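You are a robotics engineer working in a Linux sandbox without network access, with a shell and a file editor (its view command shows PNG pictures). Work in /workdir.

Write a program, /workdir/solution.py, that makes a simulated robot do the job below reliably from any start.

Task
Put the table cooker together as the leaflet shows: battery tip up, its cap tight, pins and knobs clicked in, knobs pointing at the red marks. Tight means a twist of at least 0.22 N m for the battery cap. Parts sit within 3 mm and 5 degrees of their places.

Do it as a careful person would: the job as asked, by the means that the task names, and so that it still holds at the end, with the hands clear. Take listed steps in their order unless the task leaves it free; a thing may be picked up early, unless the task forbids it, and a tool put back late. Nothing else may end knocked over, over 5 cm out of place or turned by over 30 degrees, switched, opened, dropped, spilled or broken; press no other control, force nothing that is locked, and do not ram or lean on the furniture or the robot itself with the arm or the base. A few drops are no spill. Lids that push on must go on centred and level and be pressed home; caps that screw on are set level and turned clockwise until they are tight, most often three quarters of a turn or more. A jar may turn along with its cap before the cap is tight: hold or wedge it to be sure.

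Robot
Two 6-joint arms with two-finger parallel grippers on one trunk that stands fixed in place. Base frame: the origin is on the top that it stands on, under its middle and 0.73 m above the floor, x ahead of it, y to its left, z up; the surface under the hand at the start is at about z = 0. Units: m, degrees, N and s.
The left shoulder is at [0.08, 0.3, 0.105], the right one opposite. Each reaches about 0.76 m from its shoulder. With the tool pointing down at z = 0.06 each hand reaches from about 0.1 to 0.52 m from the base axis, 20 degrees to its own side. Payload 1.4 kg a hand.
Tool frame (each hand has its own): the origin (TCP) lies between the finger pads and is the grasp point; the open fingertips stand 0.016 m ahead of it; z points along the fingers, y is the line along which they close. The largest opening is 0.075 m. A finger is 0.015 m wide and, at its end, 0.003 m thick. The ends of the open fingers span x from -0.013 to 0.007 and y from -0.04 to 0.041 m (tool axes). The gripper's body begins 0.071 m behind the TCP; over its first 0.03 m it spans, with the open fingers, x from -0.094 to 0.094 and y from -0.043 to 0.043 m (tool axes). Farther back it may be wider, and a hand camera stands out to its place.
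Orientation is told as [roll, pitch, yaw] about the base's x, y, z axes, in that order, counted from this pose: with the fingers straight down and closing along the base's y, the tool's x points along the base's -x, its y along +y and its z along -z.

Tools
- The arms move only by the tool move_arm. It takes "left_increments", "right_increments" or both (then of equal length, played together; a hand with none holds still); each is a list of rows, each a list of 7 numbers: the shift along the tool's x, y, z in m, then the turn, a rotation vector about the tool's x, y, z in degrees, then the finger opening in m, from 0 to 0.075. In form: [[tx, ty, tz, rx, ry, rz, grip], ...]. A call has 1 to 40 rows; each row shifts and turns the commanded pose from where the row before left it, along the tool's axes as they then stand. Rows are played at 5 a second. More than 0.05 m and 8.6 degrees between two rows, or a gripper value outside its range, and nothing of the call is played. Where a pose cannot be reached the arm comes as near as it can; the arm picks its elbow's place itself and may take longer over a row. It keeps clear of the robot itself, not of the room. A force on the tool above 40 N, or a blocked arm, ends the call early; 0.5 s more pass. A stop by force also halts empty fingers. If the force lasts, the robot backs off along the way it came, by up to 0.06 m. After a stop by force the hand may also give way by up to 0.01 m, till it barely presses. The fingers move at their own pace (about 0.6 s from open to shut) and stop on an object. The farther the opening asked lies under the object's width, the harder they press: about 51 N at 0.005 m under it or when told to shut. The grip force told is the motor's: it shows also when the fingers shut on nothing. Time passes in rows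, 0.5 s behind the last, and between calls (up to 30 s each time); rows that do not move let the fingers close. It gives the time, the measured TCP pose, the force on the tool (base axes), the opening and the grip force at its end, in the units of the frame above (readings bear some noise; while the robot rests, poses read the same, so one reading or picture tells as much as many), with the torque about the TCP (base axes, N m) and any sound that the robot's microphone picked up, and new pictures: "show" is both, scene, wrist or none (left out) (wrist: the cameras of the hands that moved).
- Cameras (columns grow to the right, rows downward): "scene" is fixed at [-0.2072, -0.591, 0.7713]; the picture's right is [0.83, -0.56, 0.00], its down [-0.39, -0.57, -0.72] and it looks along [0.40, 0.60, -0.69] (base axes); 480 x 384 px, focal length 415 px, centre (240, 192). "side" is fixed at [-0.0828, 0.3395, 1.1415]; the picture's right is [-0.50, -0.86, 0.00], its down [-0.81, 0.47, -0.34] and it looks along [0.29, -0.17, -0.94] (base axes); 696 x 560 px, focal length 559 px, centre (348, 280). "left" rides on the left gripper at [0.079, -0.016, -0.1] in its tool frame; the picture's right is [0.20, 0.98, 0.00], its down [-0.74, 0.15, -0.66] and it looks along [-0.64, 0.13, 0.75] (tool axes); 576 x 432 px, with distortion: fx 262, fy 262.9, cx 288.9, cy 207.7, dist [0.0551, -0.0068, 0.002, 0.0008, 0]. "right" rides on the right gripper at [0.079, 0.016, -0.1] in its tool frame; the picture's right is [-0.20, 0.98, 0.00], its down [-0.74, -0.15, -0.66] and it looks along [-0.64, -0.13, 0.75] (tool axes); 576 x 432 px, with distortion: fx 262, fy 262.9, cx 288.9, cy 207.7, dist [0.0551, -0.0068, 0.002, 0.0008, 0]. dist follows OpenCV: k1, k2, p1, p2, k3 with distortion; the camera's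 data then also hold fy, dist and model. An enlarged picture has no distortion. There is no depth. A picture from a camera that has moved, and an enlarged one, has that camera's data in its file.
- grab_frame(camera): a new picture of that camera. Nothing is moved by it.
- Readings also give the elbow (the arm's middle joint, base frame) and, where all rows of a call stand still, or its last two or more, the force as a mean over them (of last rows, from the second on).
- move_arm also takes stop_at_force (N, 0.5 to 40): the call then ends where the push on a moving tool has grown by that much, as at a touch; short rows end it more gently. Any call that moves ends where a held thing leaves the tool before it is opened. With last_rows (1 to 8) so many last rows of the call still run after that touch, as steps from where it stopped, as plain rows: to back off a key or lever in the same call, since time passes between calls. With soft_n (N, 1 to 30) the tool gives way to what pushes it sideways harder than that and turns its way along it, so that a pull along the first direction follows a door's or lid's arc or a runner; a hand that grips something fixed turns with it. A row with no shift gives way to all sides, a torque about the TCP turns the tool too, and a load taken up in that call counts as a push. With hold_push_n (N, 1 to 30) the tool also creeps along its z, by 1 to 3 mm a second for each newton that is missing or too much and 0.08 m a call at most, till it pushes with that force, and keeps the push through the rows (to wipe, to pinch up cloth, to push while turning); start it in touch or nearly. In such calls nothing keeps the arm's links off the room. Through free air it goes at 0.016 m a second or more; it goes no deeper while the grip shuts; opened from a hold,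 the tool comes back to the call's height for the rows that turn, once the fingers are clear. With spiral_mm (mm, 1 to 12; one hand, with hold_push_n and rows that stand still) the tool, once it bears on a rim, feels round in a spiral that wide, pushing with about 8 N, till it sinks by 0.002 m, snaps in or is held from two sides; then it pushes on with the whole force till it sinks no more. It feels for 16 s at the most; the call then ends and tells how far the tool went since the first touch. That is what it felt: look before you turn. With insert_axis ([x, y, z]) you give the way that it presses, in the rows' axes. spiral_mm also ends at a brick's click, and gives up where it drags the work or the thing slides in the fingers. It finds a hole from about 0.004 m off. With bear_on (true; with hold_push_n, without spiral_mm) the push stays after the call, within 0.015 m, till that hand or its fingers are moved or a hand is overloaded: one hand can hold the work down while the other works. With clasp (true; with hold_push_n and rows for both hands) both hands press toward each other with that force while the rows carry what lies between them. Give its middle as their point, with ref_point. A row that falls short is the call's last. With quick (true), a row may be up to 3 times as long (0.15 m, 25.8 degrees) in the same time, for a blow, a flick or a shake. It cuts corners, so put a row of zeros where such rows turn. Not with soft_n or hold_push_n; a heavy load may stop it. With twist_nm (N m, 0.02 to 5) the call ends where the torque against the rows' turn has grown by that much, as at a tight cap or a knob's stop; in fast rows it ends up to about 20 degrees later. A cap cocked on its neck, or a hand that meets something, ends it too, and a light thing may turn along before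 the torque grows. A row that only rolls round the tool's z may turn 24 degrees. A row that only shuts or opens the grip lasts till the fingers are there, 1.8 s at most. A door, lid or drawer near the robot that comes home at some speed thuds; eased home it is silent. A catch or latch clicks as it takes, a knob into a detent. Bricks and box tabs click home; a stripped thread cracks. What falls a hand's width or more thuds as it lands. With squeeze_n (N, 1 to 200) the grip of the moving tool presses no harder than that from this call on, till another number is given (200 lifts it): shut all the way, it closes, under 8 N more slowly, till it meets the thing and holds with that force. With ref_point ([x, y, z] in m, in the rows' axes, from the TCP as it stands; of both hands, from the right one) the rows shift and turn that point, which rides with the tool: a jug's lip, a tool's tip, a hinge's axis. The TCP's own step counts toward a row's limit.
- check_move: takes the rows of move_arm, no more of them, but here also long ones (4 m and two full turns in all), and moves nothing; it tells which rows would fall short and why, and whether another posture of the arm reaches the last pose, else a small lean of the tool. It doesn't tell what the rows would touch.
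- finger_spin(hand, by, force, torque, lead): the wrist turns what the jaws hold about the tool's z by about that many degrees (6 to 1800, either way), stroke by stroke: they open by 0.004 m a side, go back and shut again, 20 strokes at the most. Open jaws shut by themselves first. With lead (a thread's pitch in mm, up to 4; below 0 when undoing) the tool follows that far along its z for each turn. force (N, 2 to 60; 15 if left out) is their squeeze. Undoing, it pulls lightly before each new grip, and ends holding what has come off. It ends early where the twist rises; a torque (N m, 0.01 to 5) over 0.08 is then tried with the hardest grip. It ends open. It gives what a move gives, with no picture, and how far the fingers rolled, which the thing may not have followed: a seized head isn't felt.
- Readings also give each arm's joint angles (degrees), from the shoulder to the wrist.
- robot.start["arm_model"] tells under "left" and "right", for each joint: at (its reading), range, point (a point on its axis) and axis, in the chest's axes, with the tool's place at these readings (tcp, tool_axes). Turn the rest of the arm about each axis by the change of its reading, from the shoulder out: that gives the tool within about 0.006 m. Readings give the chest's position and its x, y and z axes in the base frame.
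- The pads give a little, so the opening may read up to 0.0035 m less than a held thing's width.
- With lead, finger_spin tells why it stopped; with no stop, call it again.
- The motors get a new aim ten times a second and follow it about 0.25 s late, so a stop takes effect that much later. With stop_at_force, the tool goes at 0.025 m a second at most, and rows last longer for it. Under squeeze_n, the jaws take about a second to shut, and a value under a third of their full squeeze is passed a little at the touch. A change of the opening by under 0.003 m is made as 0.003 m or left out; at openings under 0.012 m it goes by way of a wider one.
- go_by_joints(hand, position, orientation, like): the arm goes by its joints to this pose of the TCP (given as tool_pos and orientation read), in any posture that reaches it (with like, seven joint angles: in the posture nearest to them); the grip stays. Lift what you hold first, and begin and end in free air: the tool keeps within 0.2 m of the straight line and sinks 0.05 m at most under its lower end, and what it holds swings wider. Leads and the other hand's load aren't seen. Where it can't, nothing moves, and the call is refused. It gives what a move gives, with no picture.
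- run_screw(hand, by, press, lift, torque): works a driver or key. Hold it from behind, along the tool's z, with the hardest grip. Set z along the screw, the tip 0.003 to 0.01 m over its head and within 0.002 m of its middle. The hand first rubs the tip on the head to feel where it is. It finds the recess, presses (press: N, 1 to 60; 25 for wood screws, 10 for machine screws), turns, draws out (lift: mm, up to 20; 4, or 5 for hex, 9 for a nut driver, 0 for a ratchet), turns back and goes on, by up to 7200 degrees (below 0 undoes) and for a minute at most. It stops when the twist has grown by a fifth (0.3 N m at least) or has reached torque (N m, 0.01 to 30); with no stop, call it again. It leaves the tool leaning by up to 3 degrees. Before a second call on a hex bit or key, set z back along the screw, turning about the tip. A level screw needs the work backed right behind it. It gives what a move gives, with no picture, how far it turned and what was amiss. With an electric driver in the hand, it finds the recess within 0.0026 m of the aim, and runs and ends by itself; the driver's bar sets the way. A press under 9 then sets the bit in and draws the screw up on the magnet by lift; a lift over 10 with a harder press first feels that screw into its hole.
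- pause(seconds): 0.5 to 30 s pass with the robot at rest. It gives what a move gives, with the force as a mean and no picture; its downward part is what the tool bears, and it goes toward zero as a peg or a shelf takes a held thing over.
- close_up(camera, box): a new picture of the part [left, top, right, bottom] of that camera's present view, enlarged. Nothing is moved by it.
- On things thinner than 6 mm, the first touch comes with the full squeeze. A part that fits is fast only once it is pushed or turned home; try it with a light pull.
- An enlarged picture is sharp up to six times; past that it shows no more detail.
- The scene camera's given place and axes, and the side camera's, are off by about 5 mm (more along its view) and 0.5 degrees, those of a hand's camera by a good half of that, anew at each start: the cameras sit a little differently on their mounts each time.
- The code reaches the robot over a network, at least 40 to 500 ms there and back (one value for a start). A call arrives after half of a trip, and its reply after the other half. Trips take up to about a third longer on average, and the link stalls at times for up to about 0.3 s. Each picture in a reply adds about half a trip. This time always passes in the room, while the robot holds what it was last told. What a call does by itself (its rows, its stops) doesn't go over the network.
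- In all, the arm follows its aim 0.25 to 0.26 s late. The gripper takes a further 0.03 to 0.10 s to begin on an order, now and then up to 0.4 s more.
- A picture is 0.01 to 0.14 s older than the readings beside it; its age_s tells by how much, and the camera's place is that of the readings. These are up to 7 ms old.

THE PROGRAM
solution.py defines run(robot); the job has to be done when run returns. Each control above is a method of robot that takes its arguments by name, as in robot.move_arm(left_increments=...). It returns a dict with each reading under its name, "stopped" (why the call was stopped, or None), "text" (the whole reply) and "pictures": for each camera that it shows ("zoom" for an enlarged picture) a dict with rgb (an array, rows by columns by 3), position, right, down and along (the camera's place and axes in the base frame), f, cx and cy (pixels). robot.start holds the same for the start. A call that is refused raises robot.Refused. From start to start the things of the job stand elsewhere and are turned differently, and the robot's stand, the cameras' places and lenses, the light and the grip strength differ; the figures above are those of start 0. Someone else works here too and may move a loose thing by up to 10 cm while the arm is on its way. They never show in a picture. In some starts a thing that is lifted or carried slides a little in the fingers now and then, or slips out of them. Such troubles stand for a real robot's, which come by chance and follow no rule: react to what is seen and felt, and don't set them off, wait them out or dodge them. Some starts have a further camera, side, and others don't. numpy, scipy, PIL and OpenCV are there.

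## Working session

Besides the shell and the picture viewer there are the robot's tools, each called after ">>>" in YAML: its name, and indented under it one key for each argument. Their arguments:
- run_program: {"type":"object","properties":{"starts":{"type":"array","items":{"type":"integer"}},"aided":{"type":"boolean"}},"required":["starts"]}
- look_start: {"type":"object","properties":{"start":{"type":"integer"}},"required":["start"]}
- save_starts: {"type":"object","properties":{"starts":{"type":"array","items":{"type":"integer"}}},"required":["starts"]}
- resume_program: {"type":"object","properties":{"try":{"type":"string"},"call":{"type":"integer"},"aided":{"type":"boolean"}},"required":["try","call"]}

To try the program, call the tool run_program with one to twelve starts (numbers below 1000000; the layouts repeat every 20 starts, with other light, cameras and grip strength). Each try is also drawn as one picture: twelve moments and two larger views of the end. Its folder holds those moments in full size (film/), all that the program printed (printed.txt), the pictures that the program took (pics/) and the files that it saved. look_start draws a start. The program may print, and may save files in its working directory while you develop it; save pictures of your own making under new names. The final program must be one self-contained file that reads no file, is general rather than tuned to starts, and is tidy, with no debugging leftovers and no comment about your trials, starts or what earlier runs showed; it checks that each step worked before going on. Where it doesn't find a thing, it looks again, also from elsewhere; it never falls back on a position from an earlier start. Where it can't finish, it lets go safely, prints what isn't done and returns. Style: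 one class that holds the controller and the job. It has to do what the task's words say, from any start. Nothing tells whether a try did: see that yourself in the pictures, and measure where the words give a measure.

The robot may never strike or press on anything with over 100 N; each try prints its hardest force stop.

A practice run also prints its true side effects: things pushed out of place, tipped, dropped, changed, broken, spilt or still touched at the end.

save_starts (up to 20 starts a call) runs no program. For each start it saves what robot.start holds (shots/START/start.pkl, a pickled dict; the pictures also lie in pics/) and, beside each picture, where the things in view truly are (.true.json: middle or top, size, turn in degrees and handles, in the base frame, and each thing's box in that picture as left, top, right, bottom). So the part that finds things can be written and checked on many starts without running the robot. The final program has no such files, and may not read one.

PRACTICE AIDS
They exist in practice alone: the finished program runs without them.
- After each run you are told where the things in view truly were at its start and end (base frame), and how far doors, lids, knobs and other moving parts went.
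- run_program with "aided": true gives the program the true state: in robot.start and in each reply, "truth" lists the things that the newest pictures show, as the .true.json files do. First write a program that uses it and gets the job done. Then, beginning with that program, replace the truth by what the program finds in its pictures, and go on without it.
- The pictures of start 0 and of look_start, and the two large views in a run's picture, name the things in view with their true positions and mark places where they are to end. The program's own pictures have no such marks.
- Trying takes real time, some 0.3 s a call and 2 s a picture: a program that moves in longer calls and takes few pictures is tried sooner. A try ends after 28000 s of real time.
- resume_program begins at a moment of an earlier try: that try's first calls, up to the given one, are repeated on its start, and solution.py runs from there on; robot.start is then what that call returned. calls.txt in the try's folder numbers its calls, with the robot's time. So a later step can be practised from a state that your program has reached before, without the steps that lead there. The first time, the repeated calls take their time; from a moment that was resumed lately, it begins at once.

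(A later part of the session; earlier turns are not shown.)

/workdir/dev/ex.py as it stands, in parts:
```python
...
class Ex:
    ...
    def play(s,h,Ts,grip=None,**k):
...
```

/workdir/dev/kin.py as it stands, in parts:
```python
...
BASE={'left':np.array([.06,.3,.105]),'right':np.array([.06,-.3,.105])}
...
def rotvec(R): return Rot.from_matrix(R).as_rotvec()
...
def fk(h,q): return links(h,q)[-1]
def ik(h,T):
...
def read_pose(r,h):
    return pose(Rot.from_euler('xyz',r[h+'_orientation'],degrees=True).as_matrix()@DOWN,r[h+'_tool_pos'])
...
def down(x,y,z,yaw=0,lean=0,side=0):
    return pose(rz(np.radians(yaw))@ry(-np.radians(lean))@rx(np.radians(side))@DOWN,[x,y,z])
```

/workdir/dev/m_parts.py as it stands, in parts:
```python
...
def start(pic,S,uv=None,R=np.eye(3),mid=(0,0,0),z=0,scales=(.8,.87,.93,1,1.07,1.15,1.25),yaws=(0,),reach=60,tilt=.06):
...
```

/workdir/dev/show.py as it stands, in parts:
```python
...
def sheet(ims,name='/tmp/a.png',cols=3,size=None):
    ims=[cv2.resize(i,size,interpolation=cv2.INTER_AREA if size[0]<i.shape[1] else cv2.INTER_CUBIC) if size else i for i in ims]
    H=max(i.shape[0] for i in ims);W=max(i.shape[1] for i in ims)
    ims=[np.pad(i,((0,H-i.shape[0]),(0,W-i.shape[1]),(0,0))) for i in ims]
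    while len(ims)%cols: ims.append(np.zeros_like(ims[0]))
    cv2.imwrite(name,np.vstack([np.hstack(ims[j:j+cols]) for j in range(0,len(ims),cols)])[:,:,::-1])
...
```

View /tmp/a.png

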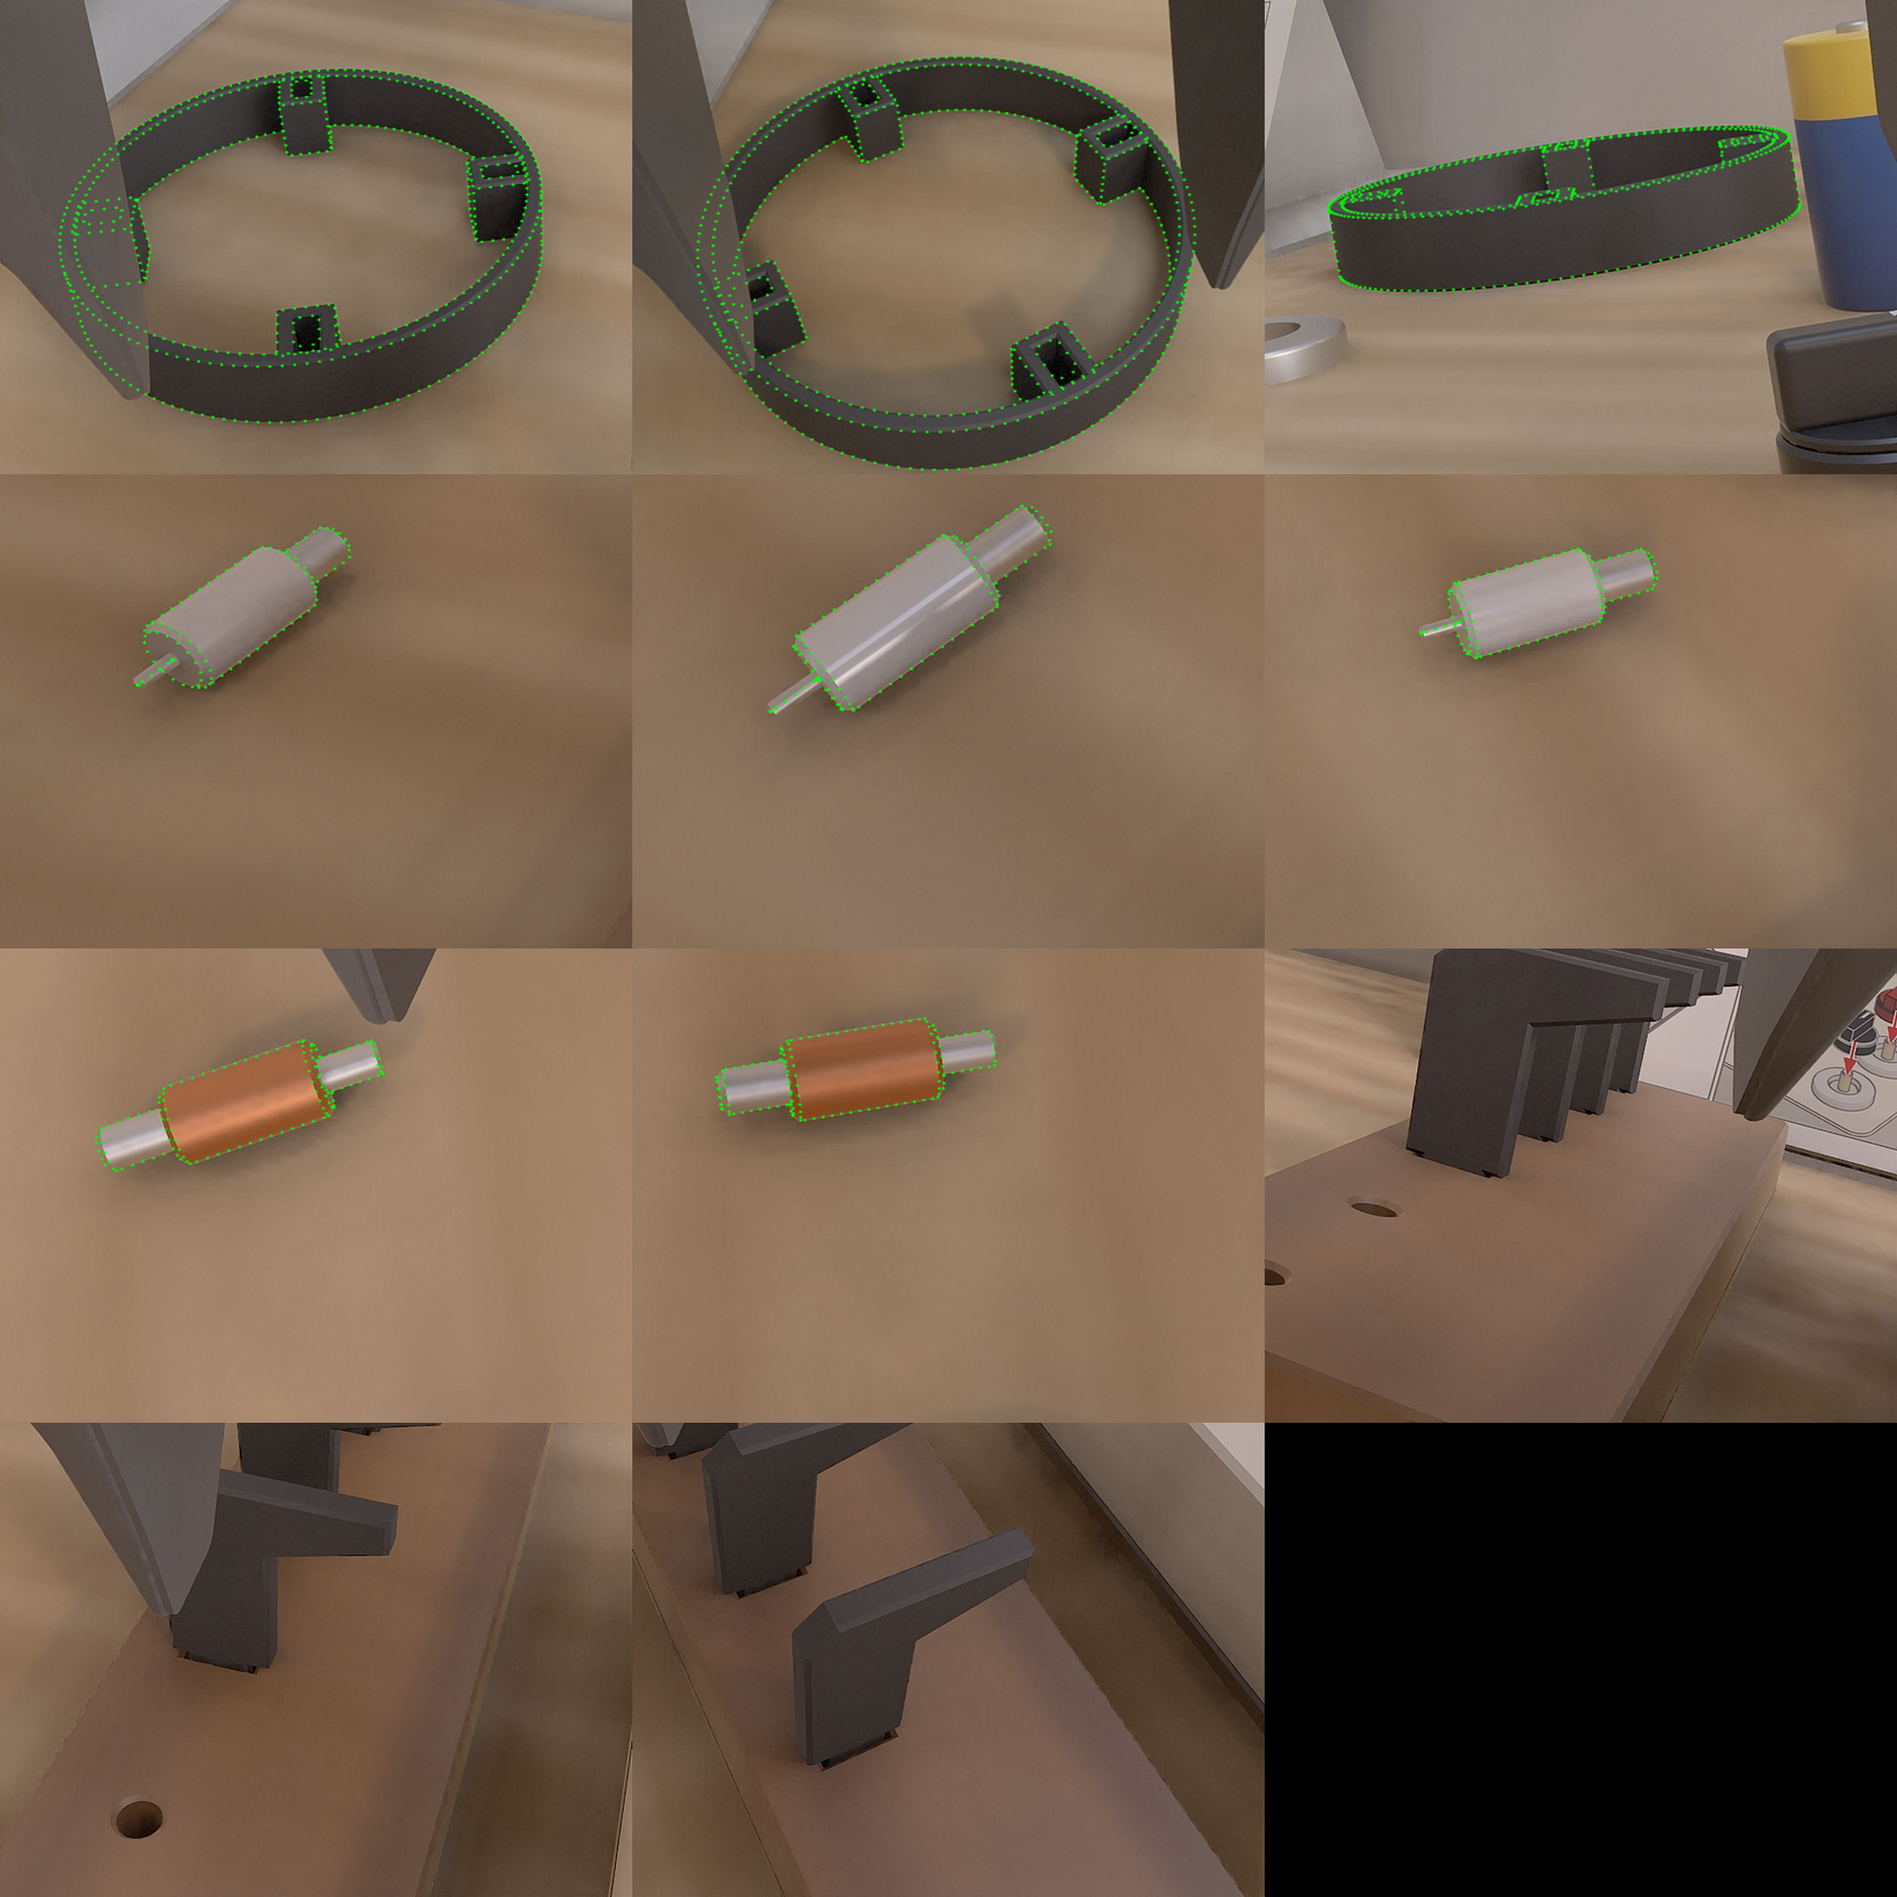

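```bash
cd /workdir
cd dev; python -c "
from kin import *;import pickle,glob
from show import *
np.set_printoptions(precision=3,suppress=True,linewidth=170)
for f in ('003_start16','007_start2','004_start3'):
  L=pickle.load(open(f'../runs/{f}/log.pkl','rb'));D=[];Tq=[]
  for l in L:
    h=l['h']
    if h not in BASE: continue
    r=l['r'];q=ik(h,read_pose(r,h))[0];qc=ik(h,l['cmd'][h])[0]
    T=fk(h,q);Tn=fk(h,q+1e-6*np.eye(6));J=np.c_[Tn[:,:3,3]-T[:3,3],rotvec(Tn[:,:3,:3]@T[:3,:3].T)].T/1e-6
    D.append(qc-q);Tq.append(J.T@np.r_[r[h+'_contact_force'],r[h+'_torque']])
  D=np.array(D);Tq=np.array(Tq);k=abs(D).max(1)<.1
  D,Tq=D[k],Tq[k];K=(D*Tq).sum(0)/(D*D).sum(0);print(f,K,(Tq-K*D).std(0),Tq.std(0))
print({k:v for k,v in L[0]['pic'].items() if k!='rgb'});print(L[0]['r']['text'])
ims=[]
for s in range(20):
  r=pickle.load(open(f'../shots/{s}/start.pkl','rb'));ims+=[r['pictures'][h]['rgb'] for h in('left','right')]
sheet(ims,'/tmp/a.png',8,(248,186))
"
```

```text
003_start16 [-20.572  21.799 -91.288   3.674   0.373  -2.312] [0.32  0.554 0.46  0.859 0.157 0.12 ] [0.349 0.613 1.573 0.864 0.158 0.146]
007_start2 [  1.619  24.599 -66.474   1.881   1.476   0.335] [0.228 0.806 1.47  1.459 0.14  0.125] [0.235 0.964 2.149 1.462 0.146 0.125]
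004_start3 [ -41.37    40.003 -111.55    98.969   -5.313  -14.922] [0.206 0.2   0.5   0.673 0.141 0.059] [0.3   0.523 1.691 1.119 0.145 0.148]
{'position': array([ 0.33 , -0.253,  0.202]), 'right': array([0.114, 0.994, 0.003]), 'down': array([ 0.757, -0.089,  0.647]), 'along': array([ 0.643, -0.071, -0.763]), 'f': 1577.6, 'cx': 173.7, 'cy': 215.8, 'age_s': 0.114, 'box': [np.float64(260.98676949769714), np.float64(172.85676283426974), np.float64(356.98676949769714), np.float64(244.85676283426974)]}
clock: 3.5
left_tool_pos: [0.3983, 0.2935, 0.1124]
left_orientation: [-0.8, 0.4, 0.6]
left_contact_force: [0.4, -0.6, 0.1]
left_mean force: [0.21, -0.04, -0.44]
left_torque: [-0.01, -0.02, 0.02]
left_opening: 0.0749
left_gripper_force: 0.0
left_joint angles: [0.6, 25.0, 0.0, 76.9, 78.5, 89.2, 1.1]
left_elbow: [0.192, 0.299, 0.344]
right_tool_pos: [0.4082, -0.2622, 0.1009]
right_orientation: [0.4, 0.7, 5.2]
right_contact_force: [-7.8, -1.7, -3.2]
right_mean force: [-7.75, -1.56, -2.79]
right_torque: [0.05, 0.02, -0.07]
right_opening: 0.0749
right_gripper_force: 0.1
right_joint angles: [5.9, 28.3, 0.0, 74.8, 77.7, 89.6, 0.7]
right_elbow: [0.2042, -0.2851, 0.3379]
chest position: [-0.0, 0.0001, 0.1051]
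chest axes: [[1.0, 0.0, 0.0], [0.0, 1.0, 0.0], [0.0, 0.0, 1.0]]
head pan, tilt: [11.5, 64.8]
```

View /tmp/a.png

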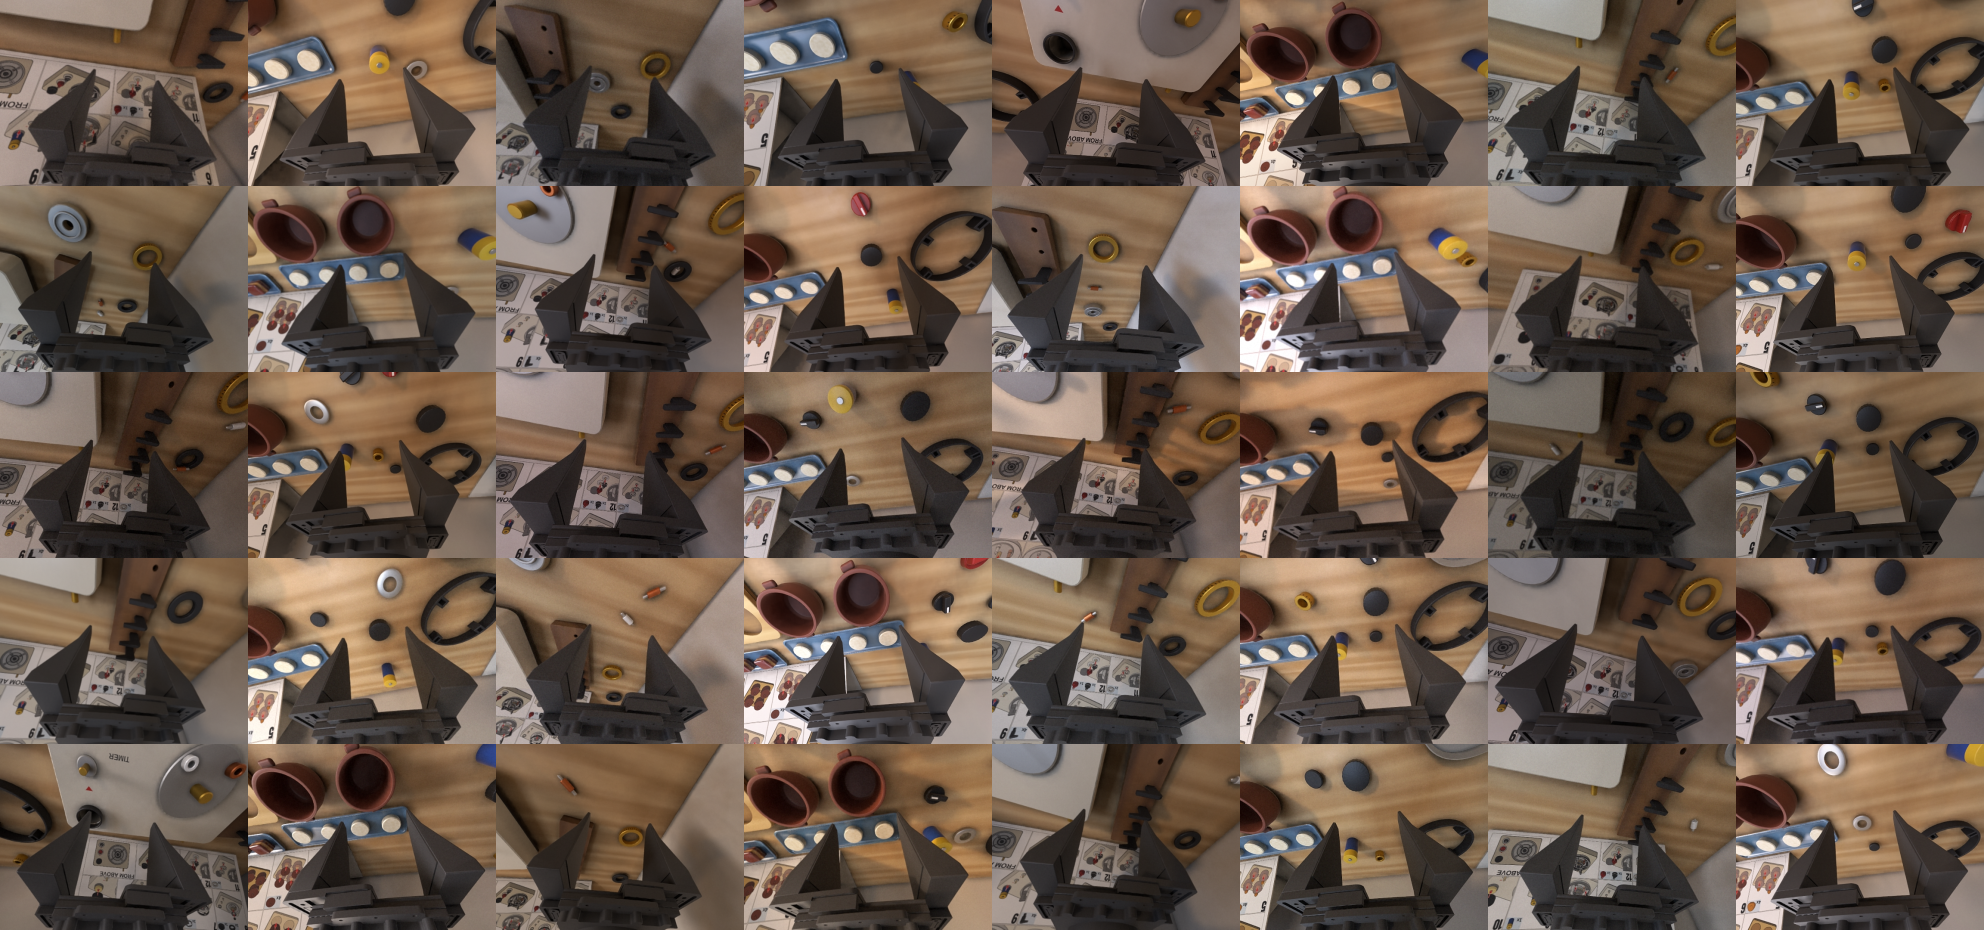

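```bash
cd /workdir; python -c "
import json
for s in (16,13):
  d={}
  import glob
  for f in glob.glob(f'shots/{s}/pics/*.true.json'):
    for t in json.load(open(f))['things']: d[(t['name'],tuple(t['centre']))]=1
  print(s,list(d))
"
cat > solution.py <<'EOF'
import sys,pickle,time
sys.path.insert(0,'/workdir/dev')
from ex import *
np.set_printoptions(precision=2,suppress=True,linewidth=200)
def jac(h,q):
    T=fk(h,q);Tn=fk(h,q+1e-6*np.eye(6));return np.c_[Tn[:,:3,3]-T[:3,3],rotvec(Tn[:,:3,:3]@T[:3,:3].T)].T/1e-6
class C(Ex):
    def __init__(s,robot):
        super().__init__(robot);w=np.radians([.4,1,1.15,.9,.8,.75]);s.lag={h:np.array([-w,w]) for h in BASE};s.rec=[]
    def qq(s,h): return ik(h,s.T(h))[0]
    def follow(s,h,Ts,hold=3,learn=True,tag=''):
        q0=s.qq(h);Q=np.vstack([q0,ik(h,np.array(Ts))[0]]);d=np.diff(Q,axis=0);lo,hi=s.lag[h]
        tol=np.radians([.025,.025,.025,.05,.06,.2])
        L=np.where(d>tol,hi,np.where(d<-tol,lo,(lo+hi)/2));Cq=np.where(abs(d)>tol,Q[1:],Q[:-1])+L
        rows=[Q[0]+L[0]]+list(Cq)+[Cq[-1]]*hold
        s.play(h,fk(h,np.array(rows)))
        q=s.qq(h);lag=Cq[-1]-q;mv=q-Q[-2]
        for j in range(6):
            if learn and abs(d[-1,j])>tol[j]:
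                k=int(d[-1,j]>0);s.lag[h][k,j]+=.7*(lag[j]-s.lag[h][k,j])
        e=(s.T(h)[:3,3]-Ts[-1][:3,3])*1e3
        print(tag,'e',e,'d',np.degrees(d[-1]),'eq',np.degrees(q-Q[-1]),'lag',np.degrees(lag),'F',s.r[h+'_contact_force'])
        s.rec.append(dict(tag=tag,Q=Q,C=Cq,q=q,r={k:v for k,v in s.r.items() if k!='pictures'}))
    def to(s,h,T,tag,hold=3):
        q0=s.qq(h);q=ik(h,T)[0];n=int(max(np.degrees(abs(q-q0)).sum()/6,1))+1
        s.follow(h,fk(h,q0+(q-q0)*np.linspace(0,1,n+1)[1:,None]),hold,tag=tag)
def run(robot):
    c=C(robot);h='left';rng=np.random.default_rng(0);c.grip[h]=0
    c.to(h,down(.33,.3,.16),'up')
    for k in range(8):
        x,y=rng.uniform(.27,.38),rng.uniform(.1,.33);yaw=rng.uniform(-80,80)
        c.to(h,down(x,y,.150,yaw,0),f'{k} far',0)
        for z in(.138,.133,.130,.128,.126,.118): c.follow(h,[down(x,y,z,yaw,0)],hold=0 if k%2 else 4,tag=f'{k} {z}')
        c.to(h,down(x,y,.155,yaw,0),f'{k} up',0)
    x,y=.36,.27
    for yaw,lean in((0,0),(70,0)):
        c.to(h,down(x,y,.14,yaw,lean),'over');c.to(h,down(x,y,.1,yaw,lean),'over')
        for z in np.arange(.085,.058,-.003): c.follow(h,[down(x,y,z,yaw,lean)],hold=2,learn=False,tag=f'touch {z:.3f}')
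        q=c.qq(h);J=jac(h,q)
        for F in(0,5,10,15,20,10,0):
            qc=q+J.T@[0,0,-F,0,0,0]/[80,80,80,10,10,10]
            c.play(h,[fk(h,qc)]*6);q1=c.qq(h)
            print('press',F,'moved',(fk(h,q1)-fk(h,q))[:3,3]*1e3,'dq',np.degrees(q1-q),'lag',np.degrees(qc-q1),'F',c.r[h+'_mean force'],'M',c.r[h+'_torque'])
        c.to(h,down(x,y,.13,yaw,lean),'over')
    pickle.dump(c.rec,open('rec.pkl','wb'))
EOF
```

```text
16 [('table cooker', (0.372, 0.34, 0.044)), ('drip pan', (0.277, 0.102, 0.009)), ('burner head', (0.078, 0.534, 0.01)), ('inner flame crown', (0.655, 0.03, 0.011)), ('brass flame ring', (0.355, 0.698, 0.006)), ('flame ring cover', (0.47, 0.651, 0.006)), ('crown cover', (0.568, -0.145, 0.007)), ('wind guard', (0.491, 0.076, 0.011)), ('pot rest', (0.445, 0.549, 0.032)), ('pot rest', (0.407, 0.546, 0.032)), ('pot rest', (0.369, 0.543, 0.032)), ('pot rest', (0.331, 0.54, 0.032)), ('battery', (0.378, -0.114, 0.031)), ('knob collar', (0.116, -0.012, 0.004)), ('knob collar', (0.028, -0.118, 0.004)), ('spark plug', (0.197, 0.496, 0.006))]
13 [('table cooker', (0.366, 0.319, 0.044)), ('drip pan', (0.296, 0.076, 0.009)), ('burner head', (0.147, 0.479, 0.01)), ('inner flame crown', (0.277, -0.052, 0.011)), ('brass flame ring', (0.383, 0.651, 0.006)), ('flame ring cover', (0.521, 0.691, 0.006)), ('crown cover', (0.442, -0.068, 0.007)), ('wind guard', (0.514, 0.064, 0.011)), ('pot rest', (0.457, 0.568, 0.032)), ('pot rest', (0.419, 0.563, 0.032)), ('pot rest', (0.382, 0.557, 0.032)), ('pot rest', (0.344, 0.551, 0.032)), ('battery', (0.541, -0.186, 0.031)), ('knob collar', (0.258, -0.177, 0.004)), ('knob collar', (0.349, -0.07, 0.004)), ('spark plug', (0.208, 0.641, 0.006))]
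```

```bash
cd /workdir; sed -i 's/x,y=.36,.27/x,y=.34,.295/' solution.py
```

```text
(no output)
```

>>> run_program:
  starts: [16]

```text
start 16: the program ran to its end; ended at 207 s after 103 calls; force stops 0; side effects: none; picture: runs/008_start16/film.png
truly, at the start (base frame, m): table cooker middle [0.372, 0.34, 0.044], turned -89.0 degrees; drip pan middle [0.277, 0.102, 0.009], turned -89.0 degrees; burner head middle [0.078, 0.534, 0.01], turned 108.0 degrees; inner flame crown middle [0.655, 0.03, 0.011], turned 76.0 degrees; brass flame ring middle [0.355, 0.698, 0.006], turned -171.0 degrees; flame ring cover middle [0.47, 0.651, 0.006], turned -168.0 degrees; crown cover middle [0.568, -0.145, 0.007], turned -11.0 degrees; wind guard middle [0.491, 0.076, 0.011], turned -103.0 degrees; pot rest middle [0.445, 0.549, 0.032], turned -85.0 degrees; pot rest middle [0.407, 0.546, 0.032], turned -85.0 degrees; pot rest middle [0.369, 0.543, 0.032], turned -85.0 degrees; pot rest middle [0.331, 0.54, 0.032], turned -85.0 degrees; battery middle [0.378, -0.114, 0.031], turned 168.0 degrees; knob collar middle [0.116, -0.012, 0.004], turned -51.0 degrees; knob collar middle [0.028, -0.118, 0.004], turned 86.0 degrees; spark plug middle [0.197, 0.496, 0.006], turned -33.0 degrees
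truly, at the end (base frame, m): table cooker middle [0.372, 0.34, 0.044], turned -89.0 degrees; drip pan middle [0.277, 0.102, 0.009], turned -89.0 degrees; burner head middle [0.078, 0.534, 0.01], turned 108.0 degrees; inner flame crown middle [0.655, 0.03, 0.011], turned 76.0 degrees; brass flame ring middle [0.355, 0.698, 0.006], turned -171.0 degrees; flame ring cover middle [0.47, 0.651, 0.006], turned -168.0 degrees; crown cover middle [0.568, -0.145, 0.007], turned -11.0 degrees; wind guard middle [0.491, 0.076, 0.011], turned -103.0 degrees; pot rest middle [0.445, 0.549, 0.032], turned -85.0 degrees; pot rest middle [0.407, 0.546, 0.032], turned -85.0 degrees; pot rest middle [0.369, 0.543, 0.032], turned -85.0 degrees; pot rest middle [0.331, 0.54, 0.032], turned -85.0 degrees; battery middle [0.378, -0.114, 0.031], turned 168.0 degrees; knob collar middle [0.116, -0.012, 0.004], turned -51.0 degrees; knob collar middle [0.028, -0.118, 0.004], turned 86.0 degrees; spark plug middle [0.197, 0.496, 0.006], turned -33.0 degrees
4] F [6.5, 0.4, 1.8]
touch 0.079 e [ 0.7 -0.3  0.1] d [ 0.08  0.03  0.61 -0.64  0.    0.18] eq [-0.09 -0.   -0.04 -0.09 -0.04 -0.19] lag [ 0.41  0.81  0.75 -0.64 -0.1  -0.38] F [0.3, 0.4, 2.0]
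touch 0.076 e [ 0.2  0.1 -0.8] d [ 0.09  0.13  0.59 -0.59  0.04  0.19] eq [-0.03  0.02  0.14 -0.21 -0.09 -0.13] lag [ 0.34  0.79  0.57 -0.52 -0.1  -0.45] F [-1.2, -0.2, 2.8]
touch 0.073 e [ 1.  -0.3  0.1] d [ 0.03  0.11  0.4  -0.47  0.09  0.13] eq [-0.05  0.1  -0.14 -0.05  0.05 -0.15] lag [ 0.36  0.71  0.85 -0.68  0.59 -0.37] F [0.3, -0.6, 2.9]
touch 0.070 e [1.1 0.  1.6] d [ 0.05  0.04  0.68 -0.63 -0.05  0.15] eq [-0.04  0.02 -0.41  0.26 -0.04 -0.14] lag [ 0.36  0.8   1.12 -0.99 -0.06 -0.39] F [1.2, -0.2, 6.1]
touch 0.067 e [1.2 0.1 4.5] d [ 0.04  0.13  0.94 -0.94  0.04  0.14] eq [ 0.   -0.2  -0.84  0.82  0.   -0.2 ] lag [ 0.31  1.01  1.55 -1.55 -0.19 -0.33] F [2.9, 0.8, 10.0]
touch 0.064 e [ 1.1 -0.8  7.3] d [-0.    0.36  1.36 -1.5  -0.    0.2 ] eq [-0.18 -0.37 -1.31  1.45  0.   -0.18] lag [ 0.16  1.18  2.02 -2.18 -0.15 -0.4 ] F [3.8, 2.2, 11.6]
touch 0.061 e [ 1.  -0.1 10.4] d [ 0.18  0.53  1.83 -2.13 -0.    0.18] eq [ 0.28 -0.54 -1.75  2.11  0.54 -0.12] lag [ 0.03  1.35  2.46 -2.84 -0.68 -0.45] F [3.4, 1.6, 12.0]
press 0 moved [-0.1 -0.9  0.5] dq [-0.16 -0.12  0.02  0.01  0.05  0.04] lag [ 0.16  0.12 -0.02 -0.01 -0.05 -0.04] F [-0.16, 0.4, 2.55] M [0.0, -0.1, 0.02]
press 5 moved [-0.4  0.3  0.1] dq [-0.01 -0.05  0.01  0.08 -0.13 -0.01] lag [ 0.01  0.97  0.8  -0.63 -1.03  0.02] F [-0.49, -0.03, 4.59] M [0.04, 0.02, 0.03]
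press 10 moved [-0.4  0.8 -0.2] dq [ 0.03 -0.05  0.06 -0.02 -0.22  0.13] lag [-0.03  1.9   1.56 -1.08 -2.11 -0.11] F [0.3, -0.05, 9.52] M [0.02, 0.04, 0.06]
press 15 moved [-0.4  0.8 -0.5] dq [ 0.01  0.05  0.03  0.02 -0.27  0.11] lag [-0.01  2.73  2.41 -1.66 -3.24 -0.08] F [-1.01, -0.2, 14.23] M [0.01, -0.05, 0.07]
press 20 moved [-0.4  0.8 -0.8] dq [-0.02  0.14 -0.01  0.05 -0.31  0.08] lag [ 0.02  3.56  3.26 -2.24 -4.36 -0.05] F [0.27, 0.14, 19.51] M [-0.01, 0.03, 0.03]
press 10 moved [-0.3 -0.2 -0.2] dq [-0.19  0.04 -0.04  0.08 -0.27  0.01] lag [ 0.19  1.81  1.66 -1.18 -2.07  0.01] F [-1.14, 0.6, 10.86] M [-0.05, -0.09, 0.06]
press 0 moved [-0.1 -0.7  0.6] dq [-0.07 -0.07 -0.04  0.07  0.13  0.13] lag [ 0.07  0.07  0.04 -0.07 -0.13 -0.13] F [-0.82, -0.12, 1.76] M [0.08, -0.08, 0.04]
over e [-0.5 -0.2  1.4] d [-0.04 -0.26 -2.39  2.69 -0.13 -0.  ] eq [ 0.06 -0.17 -0.12  0.24  0.13 -0.04] lag [-0.41 -1.18 -1.16  0.95 -1.06 -0.34] F [0.5, 1.0, -3.8]
```

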